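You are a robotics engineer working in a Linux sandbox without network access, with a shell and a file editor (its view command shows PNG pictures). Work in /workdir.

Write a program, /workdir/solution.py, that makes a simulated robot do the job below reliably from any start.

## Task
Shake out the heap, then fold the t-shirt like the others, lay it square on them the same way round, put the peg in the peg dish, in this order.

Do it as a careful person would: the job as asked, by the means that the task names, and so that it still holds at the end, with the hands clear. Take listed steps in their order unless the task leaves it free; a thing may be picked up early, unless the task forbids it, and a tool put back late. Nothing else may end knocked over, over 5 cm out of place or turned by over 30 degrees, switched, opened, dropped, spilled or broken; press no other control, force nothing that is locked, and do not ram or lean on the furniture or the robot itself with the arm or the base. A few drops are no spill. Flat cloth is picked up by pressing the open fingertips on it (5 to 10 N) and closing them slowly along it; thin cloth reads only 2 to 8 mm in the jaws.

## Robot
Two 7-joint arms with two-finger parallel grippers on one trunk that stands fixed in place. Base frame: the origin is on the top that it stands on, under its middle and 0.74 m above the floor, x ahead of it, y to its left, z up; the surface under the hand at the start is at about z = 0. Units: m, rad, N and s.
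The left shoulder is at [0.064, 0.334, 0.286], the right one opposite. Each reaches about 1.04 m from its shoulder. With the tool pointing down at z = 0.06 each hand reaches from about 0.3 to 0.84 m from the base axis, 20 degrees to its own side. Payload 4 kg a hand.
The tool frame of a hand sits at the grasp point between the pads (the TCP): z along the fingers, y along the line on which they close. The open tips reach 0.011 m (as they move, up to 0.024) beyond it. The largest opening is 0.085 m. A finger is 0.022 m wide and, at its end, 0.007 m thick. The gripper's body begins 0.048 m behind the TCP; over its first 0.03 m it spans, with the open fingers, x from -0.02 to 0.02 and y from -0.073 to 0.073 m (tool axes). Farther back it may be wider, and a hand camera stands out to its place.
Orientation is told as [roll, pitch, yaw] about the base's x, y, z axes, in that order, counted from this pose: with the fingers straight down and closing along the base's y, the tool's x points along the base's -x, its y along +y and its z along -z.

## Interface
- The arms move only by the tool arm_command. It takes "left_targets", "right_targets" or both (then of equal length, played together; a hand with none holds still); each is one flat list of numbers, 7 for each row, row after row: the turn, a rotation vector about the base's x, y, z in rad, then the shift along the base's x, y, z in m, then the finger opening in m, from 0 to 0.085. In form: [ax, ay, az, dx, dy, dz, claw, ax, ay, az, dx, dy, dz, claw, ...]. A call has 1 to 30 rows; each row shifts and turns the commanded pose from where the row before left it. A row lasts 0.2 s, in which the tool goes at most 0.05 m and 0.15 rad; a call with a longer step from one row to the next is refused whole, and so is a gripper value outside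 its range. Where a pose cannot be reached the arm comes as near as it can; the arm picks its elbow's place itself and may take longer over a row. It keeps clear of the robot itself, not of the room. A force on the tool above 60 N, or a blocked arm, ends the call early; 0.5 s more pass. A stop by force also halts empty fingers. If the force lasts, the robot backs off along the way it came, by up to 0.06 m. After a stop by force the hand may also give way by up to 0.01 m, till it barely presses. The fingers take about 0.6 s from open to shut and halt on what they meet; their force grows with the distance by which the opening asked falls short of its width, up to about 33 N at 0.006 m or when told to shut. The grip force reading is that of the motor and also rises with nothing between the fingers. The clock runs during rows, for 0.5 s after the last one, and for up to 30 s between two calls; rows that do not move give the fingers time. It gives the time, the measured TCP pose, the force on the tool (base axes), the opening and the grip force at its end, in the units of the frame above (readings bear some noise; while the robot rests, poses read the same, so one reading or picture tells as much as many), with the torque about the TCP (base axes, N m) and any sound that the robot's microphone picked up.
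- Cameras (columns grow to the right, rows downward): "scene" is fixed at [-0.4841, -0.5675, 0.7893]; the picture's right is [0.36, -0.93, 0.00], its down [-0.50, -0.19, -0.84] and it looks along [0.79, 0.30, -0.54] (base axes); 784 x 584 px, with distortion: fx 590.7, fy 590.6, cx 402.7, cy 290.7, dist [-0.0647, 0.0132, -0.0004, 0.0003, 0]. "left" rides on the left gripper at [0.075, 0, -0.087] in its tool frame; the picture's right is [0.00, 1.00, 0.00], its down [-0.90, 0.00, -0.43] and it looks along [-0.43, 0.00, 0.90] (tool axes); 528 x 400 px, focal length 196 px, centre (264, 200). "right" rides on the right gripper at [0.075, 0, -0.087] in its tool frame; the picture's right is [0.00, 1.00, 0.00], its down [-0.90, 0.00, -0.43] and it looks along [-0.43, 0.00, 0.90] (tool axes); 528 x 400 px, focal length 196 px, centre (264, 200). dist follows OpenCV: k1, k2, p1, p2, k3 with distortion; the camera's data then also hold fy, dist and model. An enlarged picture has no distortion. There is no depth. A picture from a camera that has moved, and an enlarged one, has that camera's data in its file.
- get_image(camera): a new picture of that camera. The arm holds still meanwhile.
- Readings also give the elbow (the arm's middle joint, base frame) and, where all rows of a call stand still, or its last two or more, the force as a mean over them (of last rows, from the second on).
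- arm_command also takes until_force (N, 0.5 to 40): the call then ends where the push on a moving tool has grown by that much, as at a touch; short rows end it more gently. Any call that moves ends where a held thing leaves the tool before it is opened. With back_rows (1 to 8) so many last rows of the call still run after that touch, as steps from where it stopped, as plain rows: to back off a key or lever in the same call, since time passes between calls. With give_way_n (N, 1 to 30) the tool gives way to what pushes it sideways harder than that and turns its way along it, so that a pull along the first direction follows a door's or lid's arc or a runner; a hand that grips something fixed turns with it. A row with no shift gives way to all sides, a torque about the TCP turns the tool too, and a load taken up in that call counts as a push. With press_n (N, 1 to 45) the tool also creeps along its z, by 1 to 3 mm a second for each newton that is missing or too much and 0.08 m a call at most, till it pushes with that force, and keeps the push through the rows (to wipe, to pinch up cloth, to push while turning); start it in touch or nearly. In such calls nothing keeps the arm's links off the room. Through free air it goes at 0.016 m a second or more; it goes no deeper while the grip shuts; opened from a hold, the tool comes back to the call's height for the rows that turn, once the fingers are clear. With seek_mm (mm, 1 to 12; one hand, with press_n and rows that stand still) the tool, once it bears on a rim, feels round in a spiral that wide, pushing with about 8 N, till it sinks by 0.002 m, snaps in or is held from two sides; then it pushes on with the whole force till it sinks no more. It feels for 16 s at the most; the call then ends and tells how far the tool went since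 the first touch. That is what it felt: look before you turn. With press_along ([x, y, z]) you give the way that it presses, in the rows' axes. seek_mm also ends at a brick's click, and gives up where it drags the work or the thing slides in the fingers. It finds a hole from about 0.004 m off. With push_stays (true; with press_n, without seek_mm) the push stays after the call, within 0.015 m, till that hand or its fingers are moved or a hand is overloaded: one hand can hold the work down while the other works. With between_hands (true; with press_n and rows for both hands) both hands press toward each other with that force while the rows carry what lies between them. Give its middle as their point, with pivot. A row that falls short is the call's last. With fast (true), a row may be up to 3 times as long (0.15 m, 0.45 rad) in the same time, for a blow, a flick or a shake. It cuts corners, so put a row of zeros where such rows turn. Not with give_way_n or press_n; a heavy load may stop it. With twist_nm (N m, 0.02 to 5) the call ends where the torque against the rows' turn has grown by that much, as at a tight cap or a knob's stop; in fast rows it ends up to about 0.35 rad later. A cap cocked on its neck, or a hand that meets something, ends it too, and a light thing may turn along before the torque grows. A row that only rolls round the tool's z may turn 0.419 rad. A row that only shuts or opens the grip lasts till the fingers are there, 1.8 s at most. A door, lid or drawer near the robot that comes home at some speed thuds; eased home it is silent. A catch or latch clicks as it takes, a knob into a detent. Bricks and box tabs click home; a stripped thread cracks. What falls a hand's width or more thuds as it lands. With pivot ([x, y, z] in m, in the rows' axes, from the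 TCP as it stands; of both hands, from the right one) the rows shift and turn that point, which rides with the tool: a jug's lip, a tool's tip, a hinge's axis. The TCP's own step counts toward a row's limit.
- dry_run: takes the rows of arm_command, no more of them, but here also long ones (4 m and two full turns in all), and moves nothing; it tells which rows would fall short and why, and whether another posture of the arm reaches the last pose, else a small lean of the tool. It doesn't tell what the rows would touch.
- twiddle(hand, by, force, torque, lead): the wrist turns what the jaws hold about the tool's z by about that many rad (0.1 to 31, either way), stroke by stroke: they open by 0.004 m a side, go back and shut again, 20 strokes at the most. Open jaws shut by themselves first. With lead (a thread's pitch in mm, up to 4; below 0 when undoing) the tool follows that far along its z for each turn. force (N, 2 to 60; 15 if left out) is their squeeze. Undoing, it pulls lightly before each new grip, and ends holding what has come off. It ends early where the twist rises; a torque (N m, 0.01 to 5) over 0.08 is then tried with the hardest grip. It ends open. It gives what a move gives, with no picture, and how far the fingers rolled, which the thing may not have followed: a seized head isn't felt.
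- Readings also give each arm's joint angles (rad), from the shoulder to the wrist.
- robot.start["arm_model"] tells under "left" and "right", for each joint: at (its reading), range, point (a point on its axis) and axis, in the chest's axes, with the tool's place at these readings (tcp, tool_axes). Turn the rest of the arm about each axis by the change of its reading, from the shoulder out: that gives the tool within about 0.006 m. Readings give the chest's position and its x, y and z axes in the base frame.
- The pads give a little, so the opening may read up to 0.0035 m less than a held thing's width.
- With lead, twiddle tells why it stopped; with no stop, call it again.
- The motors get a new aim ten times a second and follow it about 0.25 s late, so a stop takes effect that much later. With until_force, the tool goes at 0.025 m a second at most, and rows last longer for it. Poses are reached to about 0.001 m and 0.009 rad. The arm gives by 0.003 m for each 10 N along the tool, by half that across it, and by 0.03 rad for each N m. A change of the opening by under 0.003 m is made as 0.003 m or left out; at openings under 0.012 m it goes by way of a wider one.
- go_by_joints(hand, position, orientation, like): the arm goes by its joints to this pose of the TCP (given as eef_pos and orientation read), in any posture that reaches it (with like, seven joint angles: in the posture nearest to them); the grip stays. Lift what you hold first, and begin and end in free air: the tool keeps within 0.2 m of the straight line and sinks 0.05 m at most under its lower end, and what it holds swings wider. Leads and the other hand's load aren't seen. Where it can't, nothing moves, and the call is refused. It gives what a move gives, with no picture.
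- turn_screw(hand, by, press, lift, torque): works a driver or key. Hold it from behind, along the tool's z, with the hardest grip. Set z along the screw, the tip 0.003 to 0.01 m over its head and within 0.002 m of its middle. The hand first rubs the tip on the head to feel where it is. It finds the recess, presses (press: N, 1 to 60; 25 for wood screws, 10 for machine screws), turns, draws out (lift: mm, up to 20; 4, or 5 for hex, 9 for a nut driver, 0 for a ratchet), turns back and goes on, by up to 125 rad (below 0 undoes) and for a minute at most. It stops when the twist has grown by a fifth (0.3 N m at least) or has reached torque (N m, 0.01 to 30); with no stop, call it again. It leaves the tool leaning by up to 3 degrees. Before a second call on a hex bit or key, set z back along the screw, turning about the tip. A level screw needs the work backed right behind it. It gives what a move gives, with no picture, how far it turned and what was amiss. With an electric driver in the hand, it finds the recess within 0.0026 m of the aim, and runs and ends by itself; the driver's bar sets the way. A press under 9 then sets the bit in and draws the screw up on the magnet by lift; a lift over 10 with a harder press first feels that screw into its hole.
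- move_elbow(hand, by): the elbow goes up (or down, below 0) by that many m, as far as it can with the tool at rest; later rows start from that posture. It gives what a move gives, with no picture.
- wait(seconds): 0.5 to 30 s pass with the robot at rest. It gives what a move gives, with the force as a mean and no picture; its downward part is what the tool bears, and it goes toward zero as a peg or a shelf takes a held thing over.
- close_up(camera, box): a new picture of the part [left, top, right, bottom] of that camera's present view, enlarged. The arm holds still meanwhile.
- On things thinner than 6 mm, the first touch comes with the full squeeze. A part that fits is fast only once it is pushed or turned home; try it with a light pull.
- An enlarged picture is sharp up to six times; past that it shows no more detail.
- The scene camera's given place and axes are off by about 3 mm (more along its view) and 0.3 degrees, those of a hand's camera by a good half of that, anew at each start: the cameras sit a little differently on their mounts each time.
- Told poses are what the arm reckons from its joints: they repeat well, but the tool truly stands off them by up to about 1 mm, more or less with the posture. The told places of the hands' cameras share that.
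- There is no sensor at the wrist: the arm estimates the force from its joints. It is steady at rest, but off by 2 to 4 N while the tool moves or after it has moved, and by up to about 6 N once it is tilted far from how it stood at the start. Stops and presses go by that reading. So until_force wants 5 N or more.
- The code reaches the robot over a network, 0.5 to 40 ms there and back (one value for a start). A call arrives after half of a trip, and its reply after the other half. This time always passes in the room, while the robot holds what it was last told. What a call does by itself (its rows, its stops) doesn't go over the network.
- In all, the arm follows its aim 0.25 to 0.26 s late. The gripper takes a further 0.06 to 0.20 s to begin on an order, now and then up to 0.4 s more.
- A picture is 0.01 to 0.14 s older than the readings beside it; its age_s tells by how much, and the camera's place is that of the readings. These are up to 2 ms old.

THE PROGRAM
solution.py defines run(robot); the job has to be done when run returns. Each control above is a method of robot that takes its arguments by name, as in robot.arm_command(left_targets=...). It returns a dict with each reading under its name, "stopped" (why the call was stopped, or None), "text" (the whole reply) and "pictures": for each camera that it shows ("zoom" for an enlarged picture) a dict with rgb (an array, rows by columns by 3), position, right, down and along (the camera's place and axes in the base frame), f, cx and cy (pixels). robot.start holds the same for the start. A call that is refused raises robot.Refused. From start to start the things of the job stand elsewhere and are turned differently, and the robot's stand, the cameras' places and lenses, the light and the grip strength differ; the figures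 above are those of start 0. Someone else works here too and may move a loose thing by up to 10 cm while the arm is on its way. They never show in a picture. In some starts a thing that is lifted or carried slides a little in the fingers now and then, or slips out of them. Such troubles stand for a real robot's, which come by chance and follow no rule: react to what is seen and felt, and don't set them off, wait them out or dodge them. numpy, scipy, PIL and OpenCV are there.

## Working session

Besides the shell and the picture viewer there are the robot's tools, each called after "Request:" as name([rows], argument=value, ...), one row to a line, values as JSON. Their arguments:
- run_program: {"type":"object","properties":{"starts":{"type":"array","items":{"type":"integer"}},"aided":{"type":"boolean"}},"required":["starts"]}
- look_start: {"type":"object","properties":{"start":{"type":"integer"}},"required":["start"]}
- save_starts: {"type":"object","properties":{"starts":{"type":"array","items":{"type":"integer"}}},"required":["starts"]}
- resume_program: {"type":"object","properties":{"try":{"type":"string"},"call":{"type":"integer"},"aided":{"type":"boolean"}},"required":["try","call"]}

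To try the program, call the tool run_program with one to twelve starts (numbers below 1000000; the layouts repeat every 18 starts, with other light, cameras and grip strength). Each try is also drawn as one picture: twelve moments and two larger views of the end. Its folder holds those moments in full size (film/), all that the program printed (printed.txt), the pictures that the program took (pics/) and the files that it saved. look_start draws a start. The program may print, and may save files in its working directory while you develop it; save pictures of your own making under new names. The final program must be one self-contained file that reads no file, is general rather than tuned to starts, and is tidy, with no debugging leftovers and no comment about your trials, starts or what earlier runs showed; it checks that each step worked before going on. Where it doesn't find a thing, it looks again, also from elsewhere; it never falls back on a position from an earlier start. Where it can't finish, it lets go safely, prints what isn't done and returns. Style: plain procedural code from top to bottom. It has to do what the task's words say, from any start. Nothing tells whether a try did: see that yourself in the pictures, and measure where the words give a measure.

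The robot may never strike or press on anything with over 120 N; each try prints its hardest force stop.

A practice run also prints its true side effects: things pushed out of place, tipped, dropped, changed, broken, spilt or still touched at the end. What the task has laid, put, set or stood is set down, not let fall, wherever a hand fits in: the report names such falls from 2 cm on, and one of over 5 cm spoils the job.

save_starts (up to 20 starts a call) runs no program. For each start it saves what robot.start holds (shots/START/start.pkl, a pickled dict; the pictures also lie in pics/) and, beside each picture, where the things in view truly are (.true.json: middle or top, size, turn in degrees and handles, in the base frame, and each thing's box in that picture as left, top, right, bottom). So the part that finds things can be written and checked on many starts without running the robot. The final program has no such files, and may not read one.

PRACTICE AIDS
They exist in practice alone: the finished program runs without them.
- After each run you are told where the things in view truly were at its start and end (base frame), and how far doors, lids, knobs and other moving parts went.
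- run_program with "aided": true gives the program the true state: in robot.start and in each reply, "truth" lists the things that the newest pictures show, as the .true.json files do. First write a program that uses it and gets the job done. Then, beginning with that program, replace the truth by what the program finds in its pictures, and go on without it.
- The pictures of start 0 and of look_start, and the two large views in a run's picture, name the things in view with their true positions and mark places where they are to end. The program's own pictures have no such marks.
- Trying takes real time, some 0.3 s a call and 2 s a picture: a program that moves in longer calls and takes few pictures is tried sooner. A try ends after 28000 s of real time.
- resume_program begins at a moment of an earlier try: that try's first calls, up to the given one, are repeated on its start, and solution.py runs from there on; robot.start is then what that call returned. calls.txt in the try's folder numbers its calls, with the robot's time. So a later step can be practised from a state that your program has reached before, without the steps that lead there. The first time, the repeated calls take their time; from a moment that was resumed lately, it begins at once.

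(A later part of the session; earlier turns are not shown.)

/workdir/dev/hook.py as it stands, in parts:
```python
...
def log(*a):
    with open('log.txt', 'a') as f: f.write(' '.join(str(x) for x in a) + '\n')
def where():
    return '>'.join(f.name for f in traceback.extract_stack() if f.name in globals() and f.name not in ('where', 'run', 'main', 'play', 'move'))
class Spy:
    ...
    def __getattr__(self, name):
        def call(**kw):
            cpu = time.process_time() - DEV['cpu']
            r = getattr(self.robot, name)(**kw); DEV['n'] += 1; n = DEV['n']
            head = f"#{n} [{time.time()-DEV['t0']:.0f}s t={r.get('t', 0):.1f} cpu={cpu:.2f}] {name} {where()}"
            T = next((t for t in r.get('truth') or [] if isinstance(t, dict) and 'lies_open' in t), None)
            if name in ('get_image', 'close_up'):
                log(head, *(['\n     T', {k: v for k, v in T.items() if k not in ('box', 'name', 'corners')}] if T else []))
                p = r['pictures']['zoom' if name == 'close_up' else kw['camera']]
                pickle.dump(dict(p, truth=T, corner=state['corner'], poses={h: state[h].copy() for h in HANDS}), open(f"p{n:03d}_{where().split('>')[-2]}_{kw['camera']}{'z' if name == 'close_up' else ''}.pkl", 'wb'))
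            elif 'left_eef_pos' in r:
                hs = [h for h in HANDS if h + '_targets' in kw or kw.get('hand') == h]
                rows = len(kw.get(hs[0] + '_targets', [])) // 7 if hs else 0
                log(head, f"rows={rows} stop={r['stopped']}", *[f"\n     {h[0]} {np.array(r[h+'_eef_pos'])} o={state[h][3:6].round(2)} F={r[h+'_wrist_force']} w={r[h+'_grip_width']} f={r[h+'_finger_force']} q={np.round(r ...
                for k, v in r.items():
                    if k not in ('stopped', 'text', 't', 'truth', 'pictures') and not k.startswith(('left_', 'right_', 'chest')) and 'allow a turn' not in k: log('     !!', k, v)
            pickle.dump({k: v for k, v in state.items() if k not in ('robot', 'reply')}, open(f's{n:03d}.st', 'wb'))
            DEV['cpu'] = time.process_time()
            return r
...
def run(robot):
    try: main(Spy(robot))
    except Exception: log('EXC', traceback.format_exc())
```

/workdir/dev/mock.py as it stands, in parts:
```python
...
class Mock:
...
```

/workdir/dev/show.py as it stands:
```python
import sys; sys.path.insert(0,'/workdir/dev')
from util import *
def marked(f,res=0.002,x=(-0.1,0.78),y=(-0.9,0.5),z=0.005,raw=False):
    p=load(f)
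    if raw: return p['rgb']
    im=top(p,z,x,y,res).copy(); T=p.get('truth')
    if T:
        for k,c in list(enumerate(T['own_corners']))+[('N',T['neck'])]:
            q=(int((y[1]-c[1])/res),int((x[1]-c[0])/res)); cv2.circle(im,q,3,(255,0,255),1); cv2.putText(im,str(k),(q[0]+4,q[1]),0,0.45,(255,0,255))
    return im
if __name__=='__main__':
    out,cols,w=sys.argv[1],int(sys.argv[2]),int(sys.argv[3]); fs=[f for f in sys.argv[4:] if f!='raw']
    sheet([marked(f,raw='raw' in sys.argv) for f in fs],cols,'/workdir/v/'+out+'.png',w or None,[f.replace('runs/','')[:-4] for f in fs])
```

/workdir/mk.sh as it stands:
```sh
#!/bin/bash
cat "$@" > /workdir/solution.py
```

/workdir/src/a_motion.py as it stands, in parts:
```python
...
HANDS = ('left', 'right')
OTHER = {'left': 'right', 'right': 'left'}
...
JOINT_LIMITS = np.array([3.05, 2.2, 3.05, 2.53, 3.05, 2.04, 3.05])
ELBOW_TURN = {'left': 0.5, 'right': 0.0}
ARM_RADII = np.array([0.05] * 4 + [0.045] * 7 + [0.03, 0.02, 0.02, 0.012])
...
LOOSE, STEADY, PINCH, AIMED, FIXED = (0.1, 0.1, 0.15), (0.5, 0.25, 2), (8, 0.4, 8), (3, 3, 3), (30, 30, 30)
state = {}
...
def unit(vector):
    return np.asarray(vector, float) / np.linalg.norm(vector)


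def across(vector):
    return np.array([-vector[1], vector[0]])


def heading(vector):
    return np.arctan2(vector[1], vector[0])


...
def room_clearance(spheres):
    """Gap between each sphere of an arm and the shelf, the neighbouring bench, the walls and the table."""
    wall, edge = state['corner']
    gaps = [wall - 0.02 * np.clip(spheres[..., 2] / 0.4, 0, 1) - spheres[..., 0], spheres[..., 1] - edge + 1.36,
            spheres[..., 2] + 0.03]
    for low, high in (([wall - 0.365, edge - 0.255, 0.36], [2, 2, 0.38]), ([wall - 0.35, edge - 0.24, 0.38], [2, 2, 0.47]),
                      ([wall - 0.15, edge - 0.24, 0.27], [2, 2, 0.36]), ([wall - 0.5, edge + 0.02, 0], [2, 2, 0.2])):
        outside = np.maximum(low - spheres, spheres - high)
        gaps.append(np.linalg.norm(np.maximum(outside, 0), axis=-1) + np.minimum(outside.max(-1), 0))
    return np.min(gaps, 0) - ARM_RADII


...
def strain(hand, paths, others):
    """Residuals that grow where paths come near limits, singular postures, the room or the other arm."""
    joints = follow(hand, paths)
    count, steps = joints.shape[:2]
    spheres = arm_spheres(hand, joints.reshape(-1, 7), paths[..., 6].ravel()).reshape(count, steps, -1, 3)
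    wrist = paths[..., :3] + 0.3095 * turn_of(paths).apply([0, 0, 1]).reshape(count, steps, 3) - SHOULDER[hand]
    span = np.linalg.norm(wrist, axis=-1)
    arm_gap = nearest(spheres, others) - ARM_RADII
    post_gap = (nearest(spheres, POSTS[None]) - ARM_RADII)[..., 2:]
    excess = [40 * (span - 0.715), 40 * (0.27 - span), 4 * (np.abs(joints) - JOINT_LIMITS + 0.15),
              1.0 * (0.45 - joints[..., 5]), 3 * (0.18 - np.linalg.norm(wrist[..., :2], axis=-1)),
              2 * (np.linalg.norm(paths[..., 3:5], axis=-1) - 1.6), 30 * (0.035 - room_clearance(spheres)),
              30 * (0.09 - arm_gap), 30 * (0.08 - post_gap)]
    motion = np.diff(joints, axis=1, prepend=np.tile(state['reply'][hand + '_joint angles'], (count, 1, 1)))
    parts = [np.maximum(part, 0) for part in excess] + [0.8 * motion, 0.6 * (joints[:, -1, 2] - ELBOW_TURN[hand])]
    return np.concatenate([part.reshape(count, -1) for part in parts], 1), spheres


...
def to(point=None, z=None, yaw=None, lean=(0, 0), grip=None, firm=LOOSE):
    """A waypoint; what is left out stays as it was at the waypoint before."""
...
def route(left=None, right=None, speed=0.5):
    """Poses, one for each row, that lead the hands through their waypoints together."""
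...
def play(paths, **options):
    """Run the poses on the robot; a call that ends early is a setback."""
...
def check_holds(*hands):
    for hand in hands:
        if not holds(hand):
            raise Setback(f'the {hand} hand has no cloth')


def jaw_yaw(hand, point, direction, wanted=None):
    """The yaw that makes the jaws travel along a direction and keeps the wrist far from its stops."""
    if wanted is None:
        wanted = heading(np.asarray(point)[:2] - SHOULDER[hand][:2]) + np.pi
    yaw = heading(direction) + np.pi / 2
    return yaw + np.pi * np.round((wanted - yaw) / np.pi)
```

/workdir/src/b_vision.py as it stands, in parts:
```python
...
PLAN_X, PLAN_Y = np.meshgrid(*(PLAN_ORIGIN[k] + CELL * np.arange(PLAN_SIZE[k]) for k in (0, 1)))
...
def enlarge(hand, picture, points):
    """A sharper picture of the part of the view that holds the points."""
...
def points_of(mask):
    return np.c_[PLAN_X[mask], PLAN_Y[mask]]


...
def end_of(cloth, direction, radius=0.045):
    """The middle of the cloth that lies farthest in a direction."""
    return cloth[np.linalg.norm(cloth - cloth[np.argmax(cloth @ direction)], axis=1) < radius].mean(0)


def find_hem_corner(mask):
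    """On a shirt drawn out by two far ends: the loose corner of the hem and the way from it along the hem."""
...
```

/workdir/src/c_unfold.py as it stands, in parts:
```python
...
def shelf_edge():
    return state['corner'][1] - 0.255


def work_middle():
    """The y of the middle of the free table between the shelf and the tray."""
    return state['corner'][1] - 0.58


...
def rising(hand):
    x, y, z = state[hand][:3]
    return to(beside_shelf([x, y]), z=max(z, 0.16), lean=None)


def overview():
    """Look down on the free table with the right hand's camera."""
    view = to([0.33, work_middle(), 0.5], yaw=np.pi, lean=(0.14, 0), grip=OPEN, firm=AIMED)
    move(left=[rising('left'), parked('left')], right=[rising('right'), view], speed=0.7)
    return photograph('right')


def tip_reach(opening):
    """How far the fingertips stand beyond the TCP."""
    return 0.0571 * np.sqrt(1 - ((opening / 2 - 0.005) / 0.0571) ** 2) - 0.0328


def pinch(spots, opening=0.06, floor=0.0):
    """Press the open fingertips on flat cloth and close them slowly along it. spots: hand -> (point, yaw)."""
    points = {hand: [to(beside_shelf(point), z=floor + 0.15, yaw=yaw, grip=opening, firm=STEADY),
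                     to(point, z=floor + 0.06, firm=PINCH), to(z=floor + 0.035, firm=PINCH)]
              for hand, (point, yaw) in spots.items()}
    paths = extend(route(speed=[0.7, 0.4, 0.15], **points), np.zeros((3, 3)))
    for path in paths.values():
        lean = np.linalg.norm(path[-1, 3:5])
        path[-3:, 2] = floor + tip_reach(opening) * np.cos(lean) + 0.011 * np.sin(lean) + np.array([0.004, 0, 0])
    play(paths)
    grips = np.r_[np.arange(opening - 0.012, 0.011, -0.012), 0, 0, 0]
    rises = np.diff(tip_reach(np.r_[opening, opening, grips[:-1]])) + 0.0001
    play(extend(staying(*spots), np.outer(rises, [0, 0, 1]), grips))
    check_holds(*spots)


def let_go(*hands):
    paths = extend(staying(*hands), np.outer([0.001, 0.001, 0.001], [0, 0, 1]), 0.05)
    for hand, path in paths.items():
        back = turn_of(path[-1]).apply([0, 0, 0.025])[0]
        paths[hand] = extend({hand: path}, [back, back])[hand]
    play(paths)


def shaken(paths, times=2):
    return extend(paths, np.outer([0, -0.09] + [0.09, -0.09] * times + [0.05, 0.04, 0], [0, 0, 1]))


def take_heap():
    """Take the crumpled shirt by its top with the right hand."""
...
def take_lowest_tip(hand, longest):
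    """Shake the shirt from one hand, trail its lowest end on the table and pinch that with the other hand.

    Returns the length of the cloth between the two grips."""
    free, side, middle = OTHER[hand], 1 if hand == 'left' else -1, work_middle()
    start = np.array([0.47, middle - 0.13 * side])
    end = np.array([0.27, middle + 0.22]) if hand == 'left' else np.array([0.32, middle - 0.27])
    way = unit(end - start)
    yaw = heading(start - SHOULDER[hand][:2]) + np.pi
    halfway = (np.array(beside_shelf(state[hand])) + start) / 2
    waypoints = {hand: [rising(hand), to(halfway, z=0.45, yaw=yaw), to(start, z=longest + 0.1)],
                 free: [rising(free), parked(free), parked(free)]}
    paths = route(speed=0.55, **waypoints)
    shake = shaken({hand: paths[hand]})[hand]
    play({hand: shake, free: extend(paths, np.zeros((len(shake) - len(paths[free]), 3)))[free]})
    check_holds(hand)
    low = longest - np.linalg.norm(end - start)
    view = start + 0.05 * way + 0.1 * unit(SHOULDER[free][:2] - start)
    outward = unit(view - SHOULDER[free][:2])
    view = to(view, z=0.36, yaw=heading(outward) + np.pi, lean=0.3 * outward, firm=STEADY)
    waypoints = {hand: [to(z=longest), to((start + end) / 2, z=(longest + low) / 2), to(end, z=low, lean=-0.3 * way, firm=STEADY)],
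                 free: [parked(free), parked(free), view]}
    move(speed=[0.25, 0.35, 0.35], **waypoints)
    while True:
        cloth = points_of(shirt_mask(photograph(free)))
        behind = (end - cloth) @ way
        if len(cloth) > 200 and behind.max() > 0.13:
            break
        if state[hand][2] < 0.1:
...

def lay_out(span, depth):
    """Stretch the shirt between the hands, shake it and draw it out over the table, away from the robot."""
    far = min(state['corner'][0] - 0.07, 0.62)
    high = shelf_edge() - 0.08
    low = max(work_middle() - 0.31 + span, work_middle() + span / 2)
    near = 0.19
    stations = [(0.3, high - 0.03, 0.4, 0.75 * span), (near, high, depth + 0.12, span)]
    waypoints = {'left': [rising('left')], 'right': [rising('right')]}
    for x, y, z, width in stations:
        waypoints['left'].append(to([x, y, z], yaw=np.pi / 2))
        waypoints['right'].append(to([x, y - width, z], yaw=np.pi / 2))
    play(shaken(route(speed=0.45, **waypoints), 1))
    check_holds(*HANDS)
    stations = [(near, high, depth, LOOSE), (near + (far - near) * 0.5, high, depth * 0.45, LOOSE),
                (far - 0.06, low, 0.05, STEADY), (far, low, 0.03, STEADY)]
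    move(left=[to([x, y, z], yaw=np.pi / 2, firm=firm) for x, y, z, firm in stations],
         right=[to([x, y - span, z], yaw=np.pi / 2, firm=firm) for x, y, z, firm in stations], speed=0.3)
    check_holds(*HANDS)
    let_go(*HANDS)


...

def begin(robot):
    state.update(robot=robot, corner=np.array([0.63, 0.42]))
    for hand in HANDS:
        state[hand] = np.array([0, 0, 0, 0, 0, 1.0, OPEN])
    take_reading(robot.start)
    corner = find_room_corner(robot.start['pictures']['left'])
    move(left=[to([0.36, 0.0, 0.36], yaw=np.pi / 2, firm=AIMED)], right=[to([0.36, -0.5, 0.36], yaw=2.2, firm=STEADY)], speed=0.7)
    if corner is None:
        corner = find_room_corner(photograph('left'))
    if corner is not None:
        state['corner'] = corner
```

```bash
cd /workdir; python - <<'E'
s=open('src/c_unfold.py').read()
a=s.index('def lay_out'); b=s.index('def begin')
s=s[:a]+'''def carry(span, stations, speed):
    """Poses that take the edge held between the hands, kept along y, through stations of the left hand."""
    turned = state['right'][5] + np.pi / 2 - heading(state['left'] - state['right'])
    yaws = {'left': np.pi / 2, 'right': np.pi / 2 if turned < np.pi + 0.4 else 1.5 * np.pi}
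    waypoints = {hand: [to([x, y - offset, z], yaw=yaws[hand], firm=LOOSE if z > 0.1 else STEADY) for x, y, z in stations]
                 for hand, offset in (('left', 0), ('right', span))}
    if state['left'][2] < 0.16:
        waypoints = {hand: [rising(hand)] + points for hand, points in waypoints.items()}
    return route(speed=speed, **waypoints)


def lay_out(span, depth):
    """Shake the shirt stretched between the hands and draw it out over the table, away from the robot."""
    far = state['corner'][0] - 0.08
    near = max(far - depth - 0.02, 0.15)
    high = shelf_edge() - 0.045
    low = max(work_middle() - 0.3 + span, high)
    play(shaken(carry(span, [(0.24, high - 0.03, depth * 0.7 + 0.1), (near, high, depth + 0.12)], 0.45), 1))
    check_holds(*HANDS)
    rest = max(depth - 0.95 * (far - near), 0.03)
    stations = [(near, high, depth + 0.02), (near + depth - 0.23, high, 0.24), (far, (low + high) / 2, rest + 0.02), (far, low, 0.03)]
    play(carry(span, stations, 0.3))
    check_holds(*HANDS)
    let_go(*HANDS)


def draw_out(hand, longest):
    """Change hands to the lowest tip till the grips lie far apart, then lay the shirt out between them."""
    for attempt in range(4):
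        length = take_lowest_tip(hand, longest)
        if longest > 0.7 and length > 0.66:
            break
        let_go(hand)
        hand, longest = OTHER[hand], 0.78
    lay_out(min(length - 0.04, 0.69), 0.4)


def open_out(mask, corner, way):
    """Take the loose corner of the hem and the shoulder on its side, and lay the shirt out between them."""
    hem_hand = 'right' if way[1] < 0 else 'left'
    shoulder = end_of(points_of(mask), [0.5, -np.sign(way[1])])
    hem = corner + 0.04 * way + 0.015 * across(way) * -np.sign(way[1])
    pinch({hem_hand: (hem, jaw_yaw(hem_hand, hem, way)),
           OTHER[hem_hand]: (shoulder, jaw_yaw(OTHER[hem_hand], shoulder, [1, 0]))})
    lay_out(np.clip(np.linalg.norm(shoulder - hem), 0.52, 0.62), 0.56)


'''+s[b:]
s=s.replace("""    grips = np.r_[np.arange(opening - 0.012, 0.011, -0.012), 0, 0, 0]
    rises = np.diff(tip_reach(np.r_[opening, opening, grips[:-1]])) + 0.0001
""","""    grips = np.r_[np.arange(opening - 0.012, 0.011, -0.012), 0, 0, 0, 0]
    rises = np.diff(tip_reach(np.r_[opening, opening, grips[:-1]]))
    rises[-4:] = [0.0006, -0.0012, 0.0012, 0.0012]
""")
s=s.replace("np.array([0.32, middle - 0.27])","np.array([0.36, middle - 0.27])")
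s=s.replace("to(end, z=low, lean=-0.3 * way, firm=STEADY)","to(end, z=low, firm=(1, 1, 2))")
open('src/c_unfold.py','w').write(s)
s=open('dev/hook.py').read()
s=s.replace("where().split('>')[-2]","('x>'+where()).split('>')[-2]")
open('dev/hook.py','w').write(s)
E
cat > dev/main1.py <<'E'
def look():
    p = overview()
    c = points_of(shirt_mask(p))
    enlarge('right', p, np.c_[c, 0 * c[:, 0]])
    return shirt_mask(p)
def main(robot):
    begin(robot)
    try:
        take_heap()
        draw_out('right', 0.58)
        for k in range(2):
            mask = look()
            score, corner, way = find_hem_corner(mask)
            log('area', mask.sum() * 4e-6, score, corner, way)
            if mask.sum() * 4e-6 > 0.15:
                break
            point = corner + 0.02 * unit(points_of(mask).mean(0) - corner)
            pinch({'right': (point, jaw_yaw('right', point, [0, 1]))})
            draw_out('right', 0.78)
        open_out(mask, corner, way)
    except Setback as e:
        log('SETBACK', e)
        let_go(*HANDS)
    look()
E
cat > dev/m1.py <<'E'
import sys,os; sys.path.insert(0,'/workdir/dev'); from mock import *
os.makedirs('/tmp/mock',exist_ok=True); os.chdir('/tmp/mock'); os.system('rm -f *')
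exec(''.join(open('/workdir/'+f).read() for f in ('src/a_motion.py','src/b_vision.py','src/c_unfold.py','dev/hook.py')))
n=int(sys.argv[1]); heap={12:(0.081,-0.165),6:(0.181,-0.065),0:(0.169,-0.135)}[n]
def shirt_mask(p,z=0):
    w=where()
    if 'take_heap' in w: c=heap
    elif state['left'][6]==0: c=(0.45,work_middle()-0.12)
    else: c=(0.43,work_middle()-0.02)
    return np.hypot(PLAN_X-c[0],PLAN_Y-c[1])<0.045
def main(robot):
    begin(robot); take_heap(); draw_out('right',0.58); overview()
    for s in (1,-1):
        far=state['corner'][0]-0.08; m=work_middle()+0.045
        mask=np.hypot(PLAN_X-far,PLAN_Y-m-0.345*s)<0.02
        open_out(mask,np.array([far-0.36,m-0.11*s]),np.array([0.8,-0.6*s])); overview()
run(Mock(n,globals()))
E
for n in 12 6 0; do python dev/m1.py $n; echo == $n; grep -c BAD /tmp/mock/log.txt; grep -B3 -E "BAD" /tmp/mock/log.txt | cut -c1-230;  grep -A30 EXC /tmp/mock/log.txt; done; grep -A3 -E "^#(6|1[6-9]|2.|3.) " /tmp/mock/log.txt | cut -c1-200 | grep -v '!!'
```

```text
== 12
0
== 6
1
#21 [2s t=50.7 cpu=0.24] arm_command open_out>pinch rows=18 stop=None 
     l [0.662 0.347 0.022] o=[0.03 0.56 4.71] F=[0, 0, 0] w=0.06 f=0 q=[ 0.62  1.21  0.86  1.22 -0.28  0.99 -1.6 ] 
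     r [ 0.343 -0.12   0.02 ] o=[-0.13 -0.17  4.07] F=[0, 0, 0] w=0.06 f=0 q=[ 0.54  0.73 -0.2   1.96  0.28  0.69 -0.01]
     !! BAD dt=4.1 arm=0.121 {'left': {'err': 0.0, 'room': 0.01, 'j6': 0.257, 'lim': 0.375}, 'right': {'err': 0.0, 'room': 0.083, 'j6': 0.687, 'lim': 0.258}}
== 0
1
#28 [3s t=68.3 cpu=0.14] arm_command open_out>pinch rows=13 stop=None 
     l [0.337 0.014 0.02 ] o=[ 0.12 -0.16  2.21] F=[0, 0, 0] w=0.06 f=0 q=[-1.92 -0.73 -2.52  2.14 -1.26  0.45  1.33] 
     r [ 0.656 -0.453  0.02 ] o=[0.05 0.87 1.57] F=[0, 0, 0] w=0.06 f=0 q=[-0.57  1.36 -0.04  0.73 -0.7   1.56 -0.82]
     !! BAD dt=4.0 arm=0.324 {'left': {'err': 0.0, 'room': 0.055, 'j6': 0.452, 'lim': 0.387}, 'right': {'err': 0.0, 'room': 0.012, 'j6': 0.477, 'lim': 0.36}}
#6 [1s t=13.7 cpu=0.08] arm_command draw_out>take_lowest_tip rows=12 stop=None 
     l [ 0.381 -0.006  0.36 ] o=[ 0.2  -0.22  2.33] F=[0, 0, 0] w=0.085 f=0 q=[ 1.15  0.15  0.42  1.58 -0.1   1.12  0.09] 
     r [ 0.36  -0.423  0.165] o=[-0.06 -0.21  3.77] F=[0, 0, 0] w=0.003 f=0 q=[0.28 0.26 0.45 2.14 0.15 0.8  0.69]
--
#16 [2s t=37.6 cpu=0.08] arm_command draw_out>lay_out rows=15 stop=None 
     l [0.236 0.127 0.52 ] o=[ 0.01 -0.4   1.76] F=[0, 0, 0] w=0.003 f=0 q=[ 1.18 -0.3   0.42  1.47 -0.16  1.67  0.59] 
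     r [ 0.236 -0.563  0.52 ] o=[ 0.13 -0.47  1.97] F=[0, 0, 0] w=0.003 f=0 q=[ 0.02 -0.35  0.31  1.54  0.52  1.65 -0.77]
#17 [2s t=40.9 cpu=0.42] arm_command draw_out>lay_out rows=14 stop=None 
     l [0.656 0.237 0.03 ] o=[0.1  0.55 1.57] F=[0, 0, 0] w=0.003 f=0 q=[0.65 1.12 0.49 1.15 0.12 1.05 1.11] 
     r [ 0.656 -0.453  0.03 ] o=[ 0.04 -0.04  1.57] F=[0, 0, 0] w=0.003 f=0 q=[-0.12  0.95  0.15  1.27 -0.13  0.88 -1.29]
#18 [2s t=42.6 cpu=0.00] arm_command draw_out>lay_out>let_go rows=6 stop=None 
     l [0.651 0.211 0.076] o=[0.1  0.55 1.57] F=[0, 0, 0] w=0.05 f=0 q=[0.68 1.06 0.5  1.11 0.13 1.16 1.12] 
     r [ 0.654 -0.451  0.083] o=[ 0.04 -0.04  1.57] F=[0, 0, 0] w=0.05 f=0 q=[-0.11  0.87  0.16  1.25 -0.12  0.98 -1.3 ]
#19 [2s t=44.8 cpu=0.08] arm_command overview rows=8 stop=None 
     l [0.19  0.062 0.38 ] o=[-0.27  0.18  1.99] F=[0, 0, 0] w=0.085 f=0 q=[ 1.41  0.18  0.53  1.5  -0.19  1.8   0.27] 
     r [ 0.33  -0.153  0.5  ] o=[0.14 0.01 3.14] F=[0, 0, 0] w=0.085 f=0 q=[ 0.38 -0.03 -0.25  1.27  0.07  1.77 -0.62]
#20 [2s t=44.8 cpu=0.00] get_image overview>photograph
#21 [2s t=47.8 cpu=0.26] arm_command open_out>pinch rows=11 stop=None 
     l [0.656 0.237 0.022] o=[0.05 0.59 1.57] F=[0, 0, 0] w=0.06 f=0 q=[0.64 1.18 0.5  1.06 0.11 1.15 1.14] 
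     r [ 0.337 -0.23   0.02 ] o=[-0.13 -0.17  4.07] F=[0, 0, 0] w=0.06 f=0 q=[ 0.32  0.66 -0.17  2.17  0.39  0.54  0.11]
#22 [2s t=50.1 cpu=0.00] arm_command open_out>pinch rows=9 stop=None 
     l [0.656 0.237 0.029] o=[0.05 0.59 1.57] F=[0, 0, 0] w=0.003 f=0 q=[0.64 1.17 0.51 1.06 0.11 1.16 1.14] 
     r [ 0.337 -0.23   0.028] o=[-0.13 -0.17  4.07] F=[0, 0, 0] w=0.003 f=0 q=[ 0.31  0.64 -0.18  2.17  0.38  0.56  0.12]
#23 [3s t=54.9 cpu=0.26] arm_command open_out>lay_out rows=20 stop=None 
     l [0.15  0.127 0.68 ] o=[-0.21 -0.96  1.49] F=[0, 0, 0] w=0.003 f=0 q=[ 0.79 -0.39  0.46  1.32 -0.84  1.87  0.92] 
     r [ 0.15  -0.438  0.68 ] o=[1.02 0.09 4.06] F=[0, 0, 0] w=0.003 f=0 q=[ 0.19 -0.85  0.33  1.28  0.03  1.68  1.1 ]
#24 [3s t=60.0 cpu=0.40] arm_command open_out>lay_out rows=20 stop=None 
     l [0.656 0.127 0.03 ] o=[0.41 0.38 1.59] F=[0, 0, 0] w=0.003 f=0 q=[-2.21 -1.11 -2.38  1.37 -0.2   0.65  1.12] 
     r [ 0.656 -0.439  0.03 ] o=[ 0.05 -0.18  4.71] F=[0, 0, 0] w=0.003 f=0 q=[-0.2   0.96 -0.21  1.31  0.45  0.87  1.36]
#25 [3s t=61.7 cpu=0.00] arm_command open_out>lay_out>let_go rows=6 stop=None 
     l [0.636 0.109 0.075] o=[0.42 0.38 1.59] F=[0, 0, 0] w=0.05 f=0 q=[-2.14 -1.04 -2.34  1.38 -0.18  0.73  1.1 ] 
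     r [ 0.653 -0.43   0.082] o=[ 0.05 -0.18  4.71] F=[0, 0, 0] w=0.05 f=0 q=[-0.2   0.88 -0.23  1.29  0.43  0.97  1.38]
#26 [3s t=64.4 cpu=0.08] arm_command overview rows=7 stop=None 
     l [0.19  0.062 0.38 ] o=[ 0.42 -0.28  2.02] F=[0, 0, 0] w=0.085 f=0 q=[ 0.03 -0.59 -0.7   1.98 -0.34  1.13  0.46] 
     r [ 0.33  -0.153  0.5  ] o=[0.14 0.01 3.15] F=[0, 0, 0] w=0.085 f=0 q=[ 0.38 -0.02 -0.25  1.27  0.07  1.77 -0.61]
#27 [3s t=64.4 cpu=0.00] get_image overview>photograph
#28 [3s t=68.3 cpu=0.14] arm_command open_out>pinch rows=13 stop=None 
     l [0.337 0.014 0.02 ] o=[ 0.12 -0.16  2.21] F=[0, 0, 0] w=0.06 f=0 q=[-1.92 -0.73 -2.52  2.14 -1.26  0.45  1.33] 
     r [ 0.656 -0.453  0.02 ] o=[0.05 0.87 1.57] F=[0, 0, 0] w=0.06 f=0 q=[-0.57  1.36 -0.04  0.73 -0.7   1.56 -0.82]
#29 [3s t=70.6 cpu=0.00] arm_command open_out>pinch rows=9 stop=None 
     l [0.337 0.014 0.027] o=[ 0.12 -0.16  2.21] F=[0, 0, 0] w=0.003 f=0 q=[-1.91 -0.72 -2.5   2.14 -1.22  0.47  1.3 ] 
     r [ 0.656 -0.453  0.027] o=[0.05 0.87 1.57] F=[0, 0, 0] w=0.003 f=0 q=[-0.57  1.35 -0.04  0.74 -0.7   1.56 -0.83]
#30 [4s t=75.3 cpu=0.27] arm_command open_out>lay_out rows=18 stop=None 
     l [0.15  0.127 0.68 ] o=[ 1.11 -0.66  2.21] F=[0, 0, 0] w=0.003 f=0 q=[ 0.11 -0.97 -0.22  1.63 -0.37  1.16  0.45] 
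     r [ 0.15  -0.438  0.68 ] o=[ 0.93 -0.17  1.62] F=[0, 0, 0] w=0.003 f=0 q=[-0.66 -0.63  0.51  1.27 -0.48  1.82 -0.62]
#31 [4s t=79.4 cpu=0.33] arm_command open_out>lay_out rows=18 stop=None 
     l [0.656 0.127 0.03 ] o=[0.61 0.81 1.62] F=[0, 0, 0] w=0.003 f=0 q=[-1.95 -1.51 -1.96  1.18 -0.25  0.9   0.88] 
     r [ 0.656 -0.439  0.03 ] o=[0.05 0.3  1.57] F=[0, 0, 0] w=0.003 f=0 q=[-0.25  1.02  0.18  1.18 -0.52  1.07 -0.94]
#32 [4s t=81.1 cpu=0.00] arm_command open_out>lay_out>let_go rows=6 stop=None 
     l [0.63  0.093 0.06 ] o=[0.61 0.81 1.62] F=[0, 0, 0] w=0.05 f=0 q=[-1.89 -1.47 -1.95  1.17 -0.23  0.99  0.87] 
     r [ 0.653 -0.453  0.081] o=[0.05 0.3  1.57] F=[0, 0, 0] w=0.05 f=0 q=[-0.27  0.95  0.19  1.14 -0.49  1.18 -0.96]
#33 [4s t=83.6 cpu=0.06] arm_command overview rows=8 stop=None 
     l [0.19  0.062 0.38 ] o=[ 0.3  -0.34  2.02] F=[0, 0, 0] w=0.085 f=0 q=[-0.13 -0.6  -0.63  1.98 -0.53  1.25  0.71] 
     r [ 0.33  -0.153  0.5  ] o=[0.14 0.02 3.14] F=[0, 0, 0] w=0.085 f=0 q=[ 0.45 -0.03 -0.18  1.27  0.06  1.77 -0.62]
#34 [4s t=83.6 cpu=0.00] get_image overview>photograph
```

```bash
cd /workdir; python - <<'E'
s=open('src/a_motion.py').read()
s=s.replace("gaps = [wall - 0.02 * np.clip(spheres[..., 2] / 0.4, 0, 1) - spheres[..., 0], spheres[..., 1] - edge + 1.36,\n            spheres[..., 2] + 0.03]",
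"gaps = [wall + np.interp(spheres[..., 2], [0.05, 0.4], [0.012, -0.02]) - spheres[..., 0],\n            spheres[..., 1] - edge + 1.36, spheres[..., 2] + 0.03]")
s=s.replace("""    parts = [np.maximum(part, 0) for part in excess] + [0.8 * motion, 0.6 * (joints[:, -1, 2] - ELBOW_TURN[hand])]
""","""    twist = joints[:, -1, 2]
    posture = [0.6 * ((twist + np.pi / 2) % np.pi - np.pi / 2 - ELBOW_TURN[hand]), 0.3 * np.maximum(np.abs(twist) - 1, 0)]
    parts = [np.maximum(part, 0) for part in excess] + [0.8 * motion] + posture
""")
s=s.replace("ELBOW_TURN = {'left': 0.5, 'right': 0.0}","ELBOW_TURN = {'left': 0.3, 'right': 0.0}")
s=s.replace("SHOULDER[hand][:2]) + np.pi\n","SHOULDER[hand][:2]) + np.pi - 0.5 * (hand == 'left')\n")
open('src/a_motion.py','w').write(s)
s=open('src/c_unfold.py').read()
s=s.replace("far = state['corner'][0] - 0.08","far = state['corner'][0] - 0.09").replace("(near, high, depth + 0.12)","(near + 0.03, high, depth + 0.1)")
s=s.replace("max(far - depth - 0.02, 0.15)","max(far - depth - 0.02, 0.16)")
open('src/c_unfold.py','w').write(s)
E
sed -i "s/far=state\['corner'\]\[0\]-0.08/far=state['corner'][0]-0.09/" dev/m1.py
cat > dev/mm.sh <<'E'
#!/bin/bash
# mm.sh script pattern
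for n in ${3:-12 6 0}; do python dev/$1 $n; echo == $n; grep -B3 -E "BAD" /tmp/mock/log.txt | cut -c1-230;  grep -A30 EXC /tmp/mock/log.txt; [ -n "$2" ] && grep -A2 -E "^#.*$2" /tmp/mock/log.txt | grep -v '!!\|^--' | sed 's/F=.*q=/q=/; s/arm_command//; s/stop=None//' | paste -sd' ' | sed 's/#/\n#/g; s/  */ /g'; done
E
chmod +x dev/mm.sh; dev/mm.sh m1.py "open_out>lay_out rows"
```

```text
== 12

#23 [3s t=54.4 cpu=0.31] open_out>lay_out rows=19 l [0.19 0.131 0.66 ] o=[-0.05 -0.77 1.44] q=[ 0.88 -0.33 0.43 1.19 -0.6 1.87 0.96] r [ 0.19 -0.434 0.66 ] o=[0.87 0.17 3.99] q=[ 0.37 -0.77 0.35 1.27 0.09 1.72 0.91] 
#24 [3s t=58.1 cpu=0.43] open_out>lay_out rows=16 l [0.554 0.131 0.03 ] o=[0.13 0.63 1.57] q=[0.85 1.07 0.3 1.28 0.34 1.14 0.72] r [ 0.554 -0.435 0.03 ] o=[ 0.05 -0.02 4.7 ] q=[ 2.34 -1.02 2.18 1.73 1.06 0.94 0.96] 
#30 [4s t=71.2 cpu=0.27] open_out>lay_out rows=17 l [0.19 0.131 0.66 ] o=[-0.05 -0.74 1.91] q=[ 0.95 -0.33 0.44 1.16 -0.55 1.88 0.45] r [ 0.19 -0.435 0.66 ] o=[ 0.12 -0.87 1.46] q=[ 2.51 0.47 2.65 1.29 0.65 1.89 -1.19] 
#31 [5s t=74.7 cpu=0.58] open_out>lay_out rows=15 l [0.554 0.131 0.03 ] o=[0.12 0.64 1.57] q=[0.85 1.08 0.31 1.26 0.33 1.16 0.73] r [ 0.554 -0.434 0.03 ] o=[-0.02 0.04 1.57] q=[ 2.58 -0.87 2.66 1.63 0.47 0.79 -1.68]
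== 6

#23 [3s t=55.8 cpu=0.26] open_out>lay_out rows=19 l [0.19 0.237 0.66 ] o=[ 0.27 -0.9 1.61] q=[ 0.52 -0.55 0.53 1.36 -0.64 1.86 1.2 ] r [ 0.19 -0.328 0.66 ] o=[0.74 0.59 4.02] q=[ 0.41 -0.76 0.39 1.36 -0.26 1.69 0.72] 
#24 [3s t=59.9 cpu=0.39] open_out>lay_out rows=18 l [0.652 0.237 0.03 ] o=[0.09 0.39 1.57] q=[ 0.33 1.01 -0.05 1.23 0.51 1.02 0.91] r [ 0.652 -0.329 0.03 ] o=[ 0.07 -0.18 4.71] q=[-0.01 0.94 -0.21 1.36 0.48 0.86 1.15] 
#30 [4s t=73.4 cpu=0.35] open_out>lay_out rows=18 l [0.19 0.237 0.66 ] o=[ 0.26 -0.89 2.16] q=[ 0.5 -0.54 0.53 1.36 -0.66 1.88 0.66] r [ 0.19 -0.328 0.66 ] o=[0.82 0.52 1.64] q=[ 0.04 -0.7 0.44 1.39 -0.48 1.75 -1.36] 
#31 [4s t=77.5 cpu=0.40] open_out>lay_out rows=18 l [0.652 0.237 0.03 ] o=[0.13 0.4 1.57] q=[ 0.32 1. -0.1 1.28 0.62 0.98 0.82] r [ 0.652 -0.329 0.03 ] o=[0.04 0.09 1.57] q=[ 0.08 0.94 0.24 1.33 -0.37 0.89 -1.27]
== 0

#23 [3s t=54.0 cpu=0.32] open_out>lay_out rows=19 l [0.19 0.127 0.66 ] o=[-0.02 -0.73 1.5 ] q=[ 0.8 -0.32 0.35 1.16 -0.58 1.88 0.9 ] r [ 0.19 -0.438 0.66 ] o=[0.92 0.1 3.99] q=[ 0.19 -0.77 0.37 1.31 0.01 1.66 1.06] 
#24 [3s t=58.1 cpu=0.45] open_out>lay_out rows=18 l [0.646 0.127 0.03 ] o=[0.08 0.43 1.57] q=[0.65 1.13 0.29 0.97 0.17 1.2 1. ] r [ 0.646 -0.439 0.03 ] o=[ 0.08 -0.2 4.71] q=[-0.2 0.93 -0.21 1.39 0.52 0.81 1.29] 
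#30 [4s t=71.6 cpu=0.29] open_out>lay_out rows=18 l [0.19 0.127 0.66 ] o=[-0.06 -0.76 1.86] q=[ 0.84 -0.32 0.41 1.19 -0.62 1.88 0.55] r [ 0.19 -0.438 0.66 ] o=[0.86 0.02 1.5 ] q=[-0.22 -0.63 0.46 1.28 -0.26 1.74 -1.09] 
#31 [5s t=75.3 cpu=0.43] open_out>lay_out rows=16 l [0.646 0.127 0.03 ] o=[0.12 0.39 1.57] q=[0.65 1.09 0.28 1.07 0.17 1.09 0.97] r [ 0.646 -0.439 0.03 ] o=[0.03 0.11 1.57] q=[-0.14 0.96 0.2 1.28 -0.35 0.94 -1.1 ]
```

```bash
cd /workdir; ./mk.sh src/a_motion.py src/b_vision.py src/c_unfold.py dev/hook.py dev/main1.py
```

```text
(no output)
```

Request:
run_program(starts=[3,6,10,12], aided=true)

```text
start 3: the program ran to its end; ended at 81 s after 29 calls; force stops 0; side effects: none; picture: runs/009_start3/film.png
truly, at the start (base frame, m): blue work t-shirt middle [0.181, -0.165, 0.041], its own corners (two of the hem, then the upper outer ends) [[0.276, -0.153, 0.009], [0.173, -0.187, 0.001], [0.268, -0.058, 0.008], [0.256, -0.229, 0.001]], the middle of its top edge [0.075, -0.131, 0.004], 12% lying open; peg middle [0.474, -0.558, 0.009], turned 62.0 degrees; peg dish top [0.509, -0.672, 0.004], turned -106.0 degrees; laundry tote middle [0.51, 0.355, 0.423], turned -90.0 degrees; folded work t-shirt middle [0.185, -0.677, 0.033], turned -92.0 degrees; folded work t-shirt middle [0.2, -0.676, 0.013], turned -93.0 degrees; shirt tray middle [0.19, -0.675, 0.013], turned -92.0 degrees
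truly, at the end (base frame, m): blue work t-shirt middle [0.595, -0.05, 0.015], its own corners (two of the hem, then the upper outer ends) [[0.603, 0.104, 0.029], [0.369, 0.189, 0.006], [0.506, 0.185, 0.01], [0.668, -0.427, 0.016]], the middle of its top edge [0.495, -0.17, 0.002], 36% lying open; peg middle [0.474, -0.558, 0.009], turned 62.0 degrees; peg dish top [0.509, -0.672, 0.004], turned -106.0 degrees; laundry tote middle [0.51, 0.355, 0.423], turned -90.0 degrees

start 6: the program ran to its end; ended at 71 s after 27 calls; force stops 0; side effects: none; picture: runs/009_start6/film.png
truly, at the start (base frame, m): blue work t-shirt middle [0.181, -0.065, 0.041], its own corners (two of the hem, then the upper outer ends) [[0.276, -0.053, 0.009], [0.173, -0.087, 0.001], [0.268, 0.042, 0.008], [0.256, -0.129, 0.001]], the middle of its top edge [0.076, -0.031, 0.004], 12% lying open; peg middle [0.458, -0.476, 0.009], turned 65.0 degrees; peg dish top [0.519, -0.608, 0.004], turned -118.0 degrees; peg dish middle [0.519, -0.608, 0.015], turned -118.0 degrees; folded work t-shirt middle [0.167, -0.575, 0.033], turned -92.0 degrees; folded work t-shirt middle [0.182, -0.576, 0.013], turned -94.0 degrees; shirt tray middle [0.173, -0.574, 0.013], turned -93.0 degrees
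truly, at the end (base frame, m): blue work t-shirt middle [0.542, -0.006, 0.008], its own corners (two of the hem, then the upper outer ends) [[0.335, 0.136, 0.012], [0.273, -0.265, 0.015], [0.654, -0.335, 0.002], [0.662, 0.35, 0.005]], the middle of its top edge [0.538, 0.006, 0.002], 63% lying open; peg middle [0.458, -0.476, 0.009], turned 65.0 degrees; peg dish top [0.519, -0.608, 0.004], turned -118.0 degrees

start 10: the program ran to its end; ended at 84 s after 29 calls; force stops 0; side effects: none; picture: runs/009_start10/film.png
truly, at the start (base frame, m): blue work t-shirt middle [0.081, -0.165, 0.041], its own corners (two of the hem, then the upper outer ends) [[0.176, -0.153, 0.009], [0.073, -0.187, 0.001], [0.168, -0.058, 0.008], [0.156, -0.229, 0.001]], the middle of its top edge [-0.024, -0.131, 0.004], 12% lying open; peg middle [0.393, -0.562, 0.009], turned 100.0 degrees; peg dish top [0.378, -0.672, 0.004], turned 91.0 degrees; peg dish middle [0.378, -0.672, 0.015], turned 91.0 degrees; laundry tote middle [0.423, 0.354, 0.423], turned -94.0 degrees
truly, at the end (base frame, m): blue work t-shirt middle [0.458, -0.125, 0.01], its own corners (two of the hem, then the upper outer ends) [[0.201, -0.314, 0.002], [0.164, 0.129, 0.002], [0.541, 0.147, 0.001], [0.555, -0.403, 0.016]], the middle of its top edge [0.507, -0.188, 0.006], 62% lying open; peg middle [0.393, -0.562, 0.009], turned 100.0 degrees; peg dish top [0.378, -0.672, 0.004], turned 91.0 degrees; laundry tote middle [0.425, 0.354, 0.423], turned -94.0 degrees

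start 12: the program ran to its end; ended at 80 s after 29 calls; force stops 0; side effects: none; picture: runs/009_start12/film.png
truly, at the start (base frame, m): blue work t-shirt middle [0.081, -0.165, 0.041], its own corners (two of the hem, then the upper outer ends) [[0.176, -0.153, 0.009], [0.073, -0.187, 0.001], [0.168, -0.058, 0.008], [0.156, -0.229, 0.001]], the middle of its top edge [-0.025, -0.131, 0.004], 12% lying open; peg middle [0.38, -0.563, 0.009], turned -100.0 degrees; peg dish top [0.41, -0.684, 0.004], turned -106.0 degrees; peg dish middle [0.41, -0.684, 0.015], turned -106.0 degrees; laundry tote middle [0.415, 0.355, 0.423], turned -87.0 degrees
truly, at the end (base frame, m): blue work t-shirt middle [0.542, -0.037, 0.017], its own corners (two of the hem, then the upper outer ends) [[0.588, 0.129, 0.007], [0.447, 0.206, 0.014], [0.5, 0.2, 0.01], [0.572, -0.415, 0.016]], the middle of its top edge [0.467, -0.15, 0.002], 30% lying open; peg middle [0.38, -0.563, 0.009], turned -100.0 degrees; peg dish top [0.41, -0.684, 0.004], turned -106.0 degrees; laundry tote middle [0.415, 0.355, 0.423], turned -87.0 degrees
```

```bash
cd /workdir; cat > dev/lg.sh <<'E'
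#!/bin/bash
# compact log
grep -v "^     T " $1/log.txt | sed 's/ arm_command//; s/ stop=None//; s/ cpu=[0-9.]*//; s/F=\[[^]]*, \([^],]*\)\]/Fz=\1/' | awk '/^     [lr] /{printf "%s",$0; next}{printf "\n%s",$0}' | sed 's/  */ /g; s/\[ /[/g; s/ \]/]/g' | grep -E "${2:-.}"
E
chmod +x dev/lg.sh; for s in 3 6 10 12; do echo == $s; dev/lg.sh runs/009_start$s "area|SETB|EXC|pinch rows=9|lay_out rows|!!" | sed 's/draw_out>//'; done; python dev/show.py a 4 480 $(for s in 3 6 10 12; do ls runs/009_start$s/p*overview* | tail -2; done);  python dev/show.py b 4 440 raw runs/009_start*/p*lowest*
```

```text
== 3
#9 [214s t=23.1] take_lowest_tip>pinch rows=9 l [0.428 -0.18 0.027] o=[0.02 0.05 1.3] Fz=1.2 w=0.004 f=21.3 q=[0.96 1.06 -0.01 1.03 0.05 1.09 0.85]
#15 [391s t=42.7] take_lowest_tip>pinch rows=9 r [0.536 -0.337 0.027] o=[-0.04 0.08 2.09] Fz=2.0 w=0.0044 f=21.6 q=[0.07 0.79 0.22 1.7 -0.34 0.75 -0.71]
#16 [422s t=47.4] lay_out rows=15 l [0.257 0.127 0.5] o=[0.11 -0.31 1.92] Fz=0.2 w=0.0036 f=21.2 q=[0.97 -0.26 0.24 1.5 -0.09 1.61 0.48] r [0.257 -0.563 0.5] o=[0.17 -0.45 2.02] Fz=-2.0 w=0.0044 f=22.2 q=[-0.03 -0.34 0.31 1.6 0.46 1.53 -0.7]
#17 [457s t=51.0] lay_out rows=14 l [0.648 0.237 0.03] o=[0.17 0.6 1.57] Fz=1.2 w=0.0036 f=22.0 q=[0.65 1.08 0.4 1.26 0.32 0.97 0.94] r [0.649 -0.452 0.03] o=[0.02 0.04 1.57] Fz=0.5 w=0.0044 f=21.2 q=[-0.16 0.96 0.14 1.26 -0.19 0.92 -1.22]
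area 0.203432 1.0688114230674817 [0.37 -0.004] [0.713 0.702]
#23 [543s t=67.2] open_out>pinch rows=9 l [0.411 0.013 0.029] o=[-0.1 0.09 2.35] Fz=5.6 w=0.0052 f=22.1 q=[0.91 0.83 0.3 1.61 -0.29 0.88 0.3] r [0.65 -0.461 0.027] o=[0.03 0.09 1.57] Fz=2.3 w=0.0068 f=7.0 q=[-0.19 0.98 0.16 1.23 -0.28 0.96 -1.13]
#24 [591s t=72.2] open_out>lay_out rows=18 l [0.189 0.129 0.656] o=[-0.05 -0.78 1.87] Fz=-0.1 w=0.0048 f=22.0 q=[0.77 -0.33 0.39 1.22 -0.65 1.88 0.58] r [0.191 -0.404 0.659] o=[0.87 0.13 1.51] Fz=-0.4 w=0.0064 f=6.2 q=[-0.29 -0.63 0.45 1.31 -0.39 1.78 -1.1]
#25 [639s t=76.5] open_out>lay_out rows=16 l [0.65 0.126 0.034] o=[0.14 0.34 1.57] Fz=6.6 w=0.0048 f=21.7 q=[0.64 1.05 0.3 1.13 0.13 1.01 1.01] r [0.647 -0.405 0.03] o=[0.05 0.17 1.57] Fz=0.2 w=0.0064 f=5.3 q=[-0.11 0.95 0.21 1.31 -0.44 0.93 -1.06]
== 6
#9 [255s t=30.2] take_lowest_tip>pinch rows=9 l [0.489 -0.145 0.028] o=[-0.09 -0.33 1.3] Fz=0.4 w=0.0077 f=5.0 q=[0.55 1. -0.28 1.28 -0.12 0.74 1.25]
#15 [443s t=48.3] take_lowest_tip>pinch rows=9 r [0.47 -0.175 0.028] o=[-0.06 0.11 2.08] Fz=4.7 w=0.0059 f=26.0 q=[0.42 0.73 0.21 1.86 -0.43 0.64 -0.96]
#16 [489s t=52.2] lay_out rows=15 l [0.262 0.236 0.5] o=[0.13 -0.09 1.7] Fz=-2.0 w=0.0049 f=42.2 q=[0.96 -0.31 0.31 1.48 0.11 1.81 0.83] r [0.262 -0.452 0.499] o=[0.1 -0.32 2.07] Fz=-3.0 w=0.0059 f=25.7 q=[0.38 -0.33 0.28 1.54 0.43 1.82 -1.04]
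#17 [535s t=55.8] lay_out rows=14 l [0.653 0.345 0.032] o=[0.02 0.55 1.57] Fz=4.4 w=0.0049 f=41.7 q=[0.44 1.06 0.41 1.24 0.2 0.99 1.24] r [0.652 -0.343 0.031] o=[0.01 0.02 1.57] Fz=-0.5 w=0.0056 f=25.1 q=[0.06 0.95 0.17 1.28 -0.18 0.92 -1.42]
area 0.221164 0.9837991537055146 [0.271 -0.27] [0.994 0.106]
#23 [592s t=66.5] open_out>pinch rows=9 l [0.312 -0.281 0.028] o=[0.01 -0.19 1.68] Fz=-0.6 w=0.0 f=34.3 q=[1.22 0.99 0.16 1.22 -0.3 0.78 0.51] r [0.659 -0.335 0.025] o=[0.04 -0.04 1.57] Fz=0.5 w=0.0053 f=42.2 q=[0.11 0.95 0.19 1.3 -0.14 0.87 -1.48]
SETBACK the left hand has no cloth
== 10
#9 [262s t=27.1] take_lowest_tip>pinch rows=9 l [0.442 -0.187 0.027] o=[-0.02 -0.08 1.3] Fz=0.9 w=0.0059 f=6.5 q=[0.88 1.03 -0.04 1.1 -0.04 0.96 0.96]
#15 [431s t=47.5] take_lowest_tip>pinch rows=9 r [0.512 -0.37 0.027] o=[-0.01 0.03 2.09] Fz=3.6 w=0.0043 f=22.4 q=[0.06 0.74 0.25 1.82 -0.33 0.64 -0.65]
#16 [464s t=51.5] lay_out rows=15 l [0.189 0.129 0.5] o=[-0.06 -0.32 1.76] Fz=-1.6 w=0.0043 f=22.8 q=[1.02 -0.3 0.24 1.53 -0.21 1.72 0.55] r [0.189 -0.561 0.499] o=[0.02 -0.38 1.99] Fz=0.0 w=0.0043 f=22.5 q=[-0.09 -0.36 0.34 1.56 0.46 1.72 -0.61]
#17 [494s t=55.0] lay_out rows=13 l [0.553 0.238 0.033] o=[0.16 0.76 1.57] Fz=3.6 w=0.0043 f=22.8 q=[0.86 1.06 0.46 1.51 0.41 0.96 0.72] r [0.552 -0.451 0.03] o=[0. 0.08 1.57] Fz=2.8 w=0.0043 f=23.1 q=[-0.21 0.81 0.14 1.61 -0.25 0.76 -1.09]
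area 0.191912 0.2760807962728797 [0.192 -0.085] [0.631 0.776]
#23 [603s t=70.5] open_out>pinch rows=9 l [0.229 -0.064 0.028] o=[-0.13 0.1 2.46] Fz=1.2 w=0.0072 f=9.0 q=[1.3 0.77 0.29 1.78 -0.38 0.79 -0.11] r [0.558 -0.457 0.028] o=[0.03 0.16 1.56] Fz=7.7 w=0.0043 f=22.6 q=[-0.27 0.83 0.13 1.6 -0.39 0.78 -0.93]
#24 [647s t=75.5] open_out>lay_out rows=18 l [0.19 0.13 0.659] o=[-0.03 -0.68 1.97] Fz=-0.7 w=0.0068 f=8.2 q=[1.11 -0.32 0.44 1.11 -0.42 1.88 0.3] r [0.19 -0.391 0.657] o=[0.93 0.15 1.59] Fz=1.8 w=0.004 f=22.4 q=[-0.38 -0.65 0.46 1.37 -0.49 1.77 -0.96]
#25 [683s t=79.4] open_out>lay_out rows=15 l [0.552 0.129 0.031] o=[0.11 0.63 1.57] Fz=1.1 w=0.0068 f=7.4 q=[0.85 1.07 0.32 1.26 0.32 1.16 0.74] r [0.552 -0.391 0.031] o=[-0.01 0.29 1.57] Fz=3.8 w=0.004 f=22.8 q=[-0.19 0.83 0.18 1.62 -0.54 0.86 -0.87]
== 12
#9 [210s t=23.9] take_lowest_tip>pinch rows=9 l [0.422 -0.173 0.026] o=[-0. -0. 1.3] Fz=-0.9 w=0.0048 f=21.7 q=[0.94 1.02 -0.01 1.13 0.01 1. 0.88]
#15 [398s t=44.2] take_lowest_tip>pinch rows=9 r [0.525 -0.325 0.028] o=[-0.03 0.06 2.09] Fz=2.1 w=0.0044 f=21.9 q=[0.11 0.76 0.22 1.76 -0.34 0.68 -0.73]
#16 [430s t=48.1] lay_out rows=15 l [0.19 0.132 0.5] o=[-0.06 -0.32 1.77] Fz=-0.9 w=0.0048 f=22.2 q=[1.02 -0.3 0.25 1.53 -0.2 1.72 0.54] r [0.19 -0.558 0.499] o=[-0.02 -0.41 1.97] Fz=-2.0 w=0.0044 f=21.8 q=[-0.02 -0.35 0.33 1.58 0.52 1.74 -0.7]
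#17 [460s t=51.6] lay_out rows=13 l [0.554 0.241 0.03] o=[0.18 0.77 1.57] Fz=-1.2 w=0.0048 f=21.7 q=[0.85 1.05 0.43 1.53 0.46 0.94 0.67] r [0.554 -0.45 0.03] o=[0. 0.13 1.57] Fz=2.7 w=0.0044 f=22.2 q=[-0.18 0.83 0.21 1.59 -0.36 0.81 -0.98]
area 0.198264 1.2551142665326207 [0.284 0.001] [0.718 0.696]
#23 [574s t=67.0] open_out>pinch rows=9 l [0.326 0.017 0.029] o=[-0.12 0.12 2.34] Fz=5.2 w=0.006 f=13.6 q=[1.05 0.76 0.3 1.81 -0.3 0.79 0.21] r [0.558 -0.455 0.027] o=[0.02 0.08 1.57] Fz=4.0 w=0.0068 f=9.6 q=[-0.19 0.82 0.18 1.61 -0.32 0.74 -1.02]
#24 [633s t=71.8] open_out>lay_out rows=18 l [0.188 0.131 0.657] o=[-0.06 -0.77 1.89] Fz=-0.7 w=0.0048 f=21.0 q=[0.87 -0.34 0.43 1.21 -0.6 1.87 0.52] r [0.19 -0.396 0.659] o=[0.98 0.15 1.62] Fz=-0.4 w=0.006 f=7.4 q=[-0.28 -0.72 0.45 1.42 -0.42 1.67 -0.99]
#25 [667s t=75.7] open_out>lay_out rows=15 l [0.555 0.131 0.035] o=[0.14 0.65 1.57] Fz=10.4 w=0.0044 f=21.6 q=[0.85 1.06 0.3 1.28 0.37 1.15 0.7] r [0.554 -0.397 0.03] o=[-0. 0.22 1.57] Fz=2.1 w=0.006 f=6.9 q=[-0.13 0.83 0.23 1.62 -0.52 0.84 -0.9]
```

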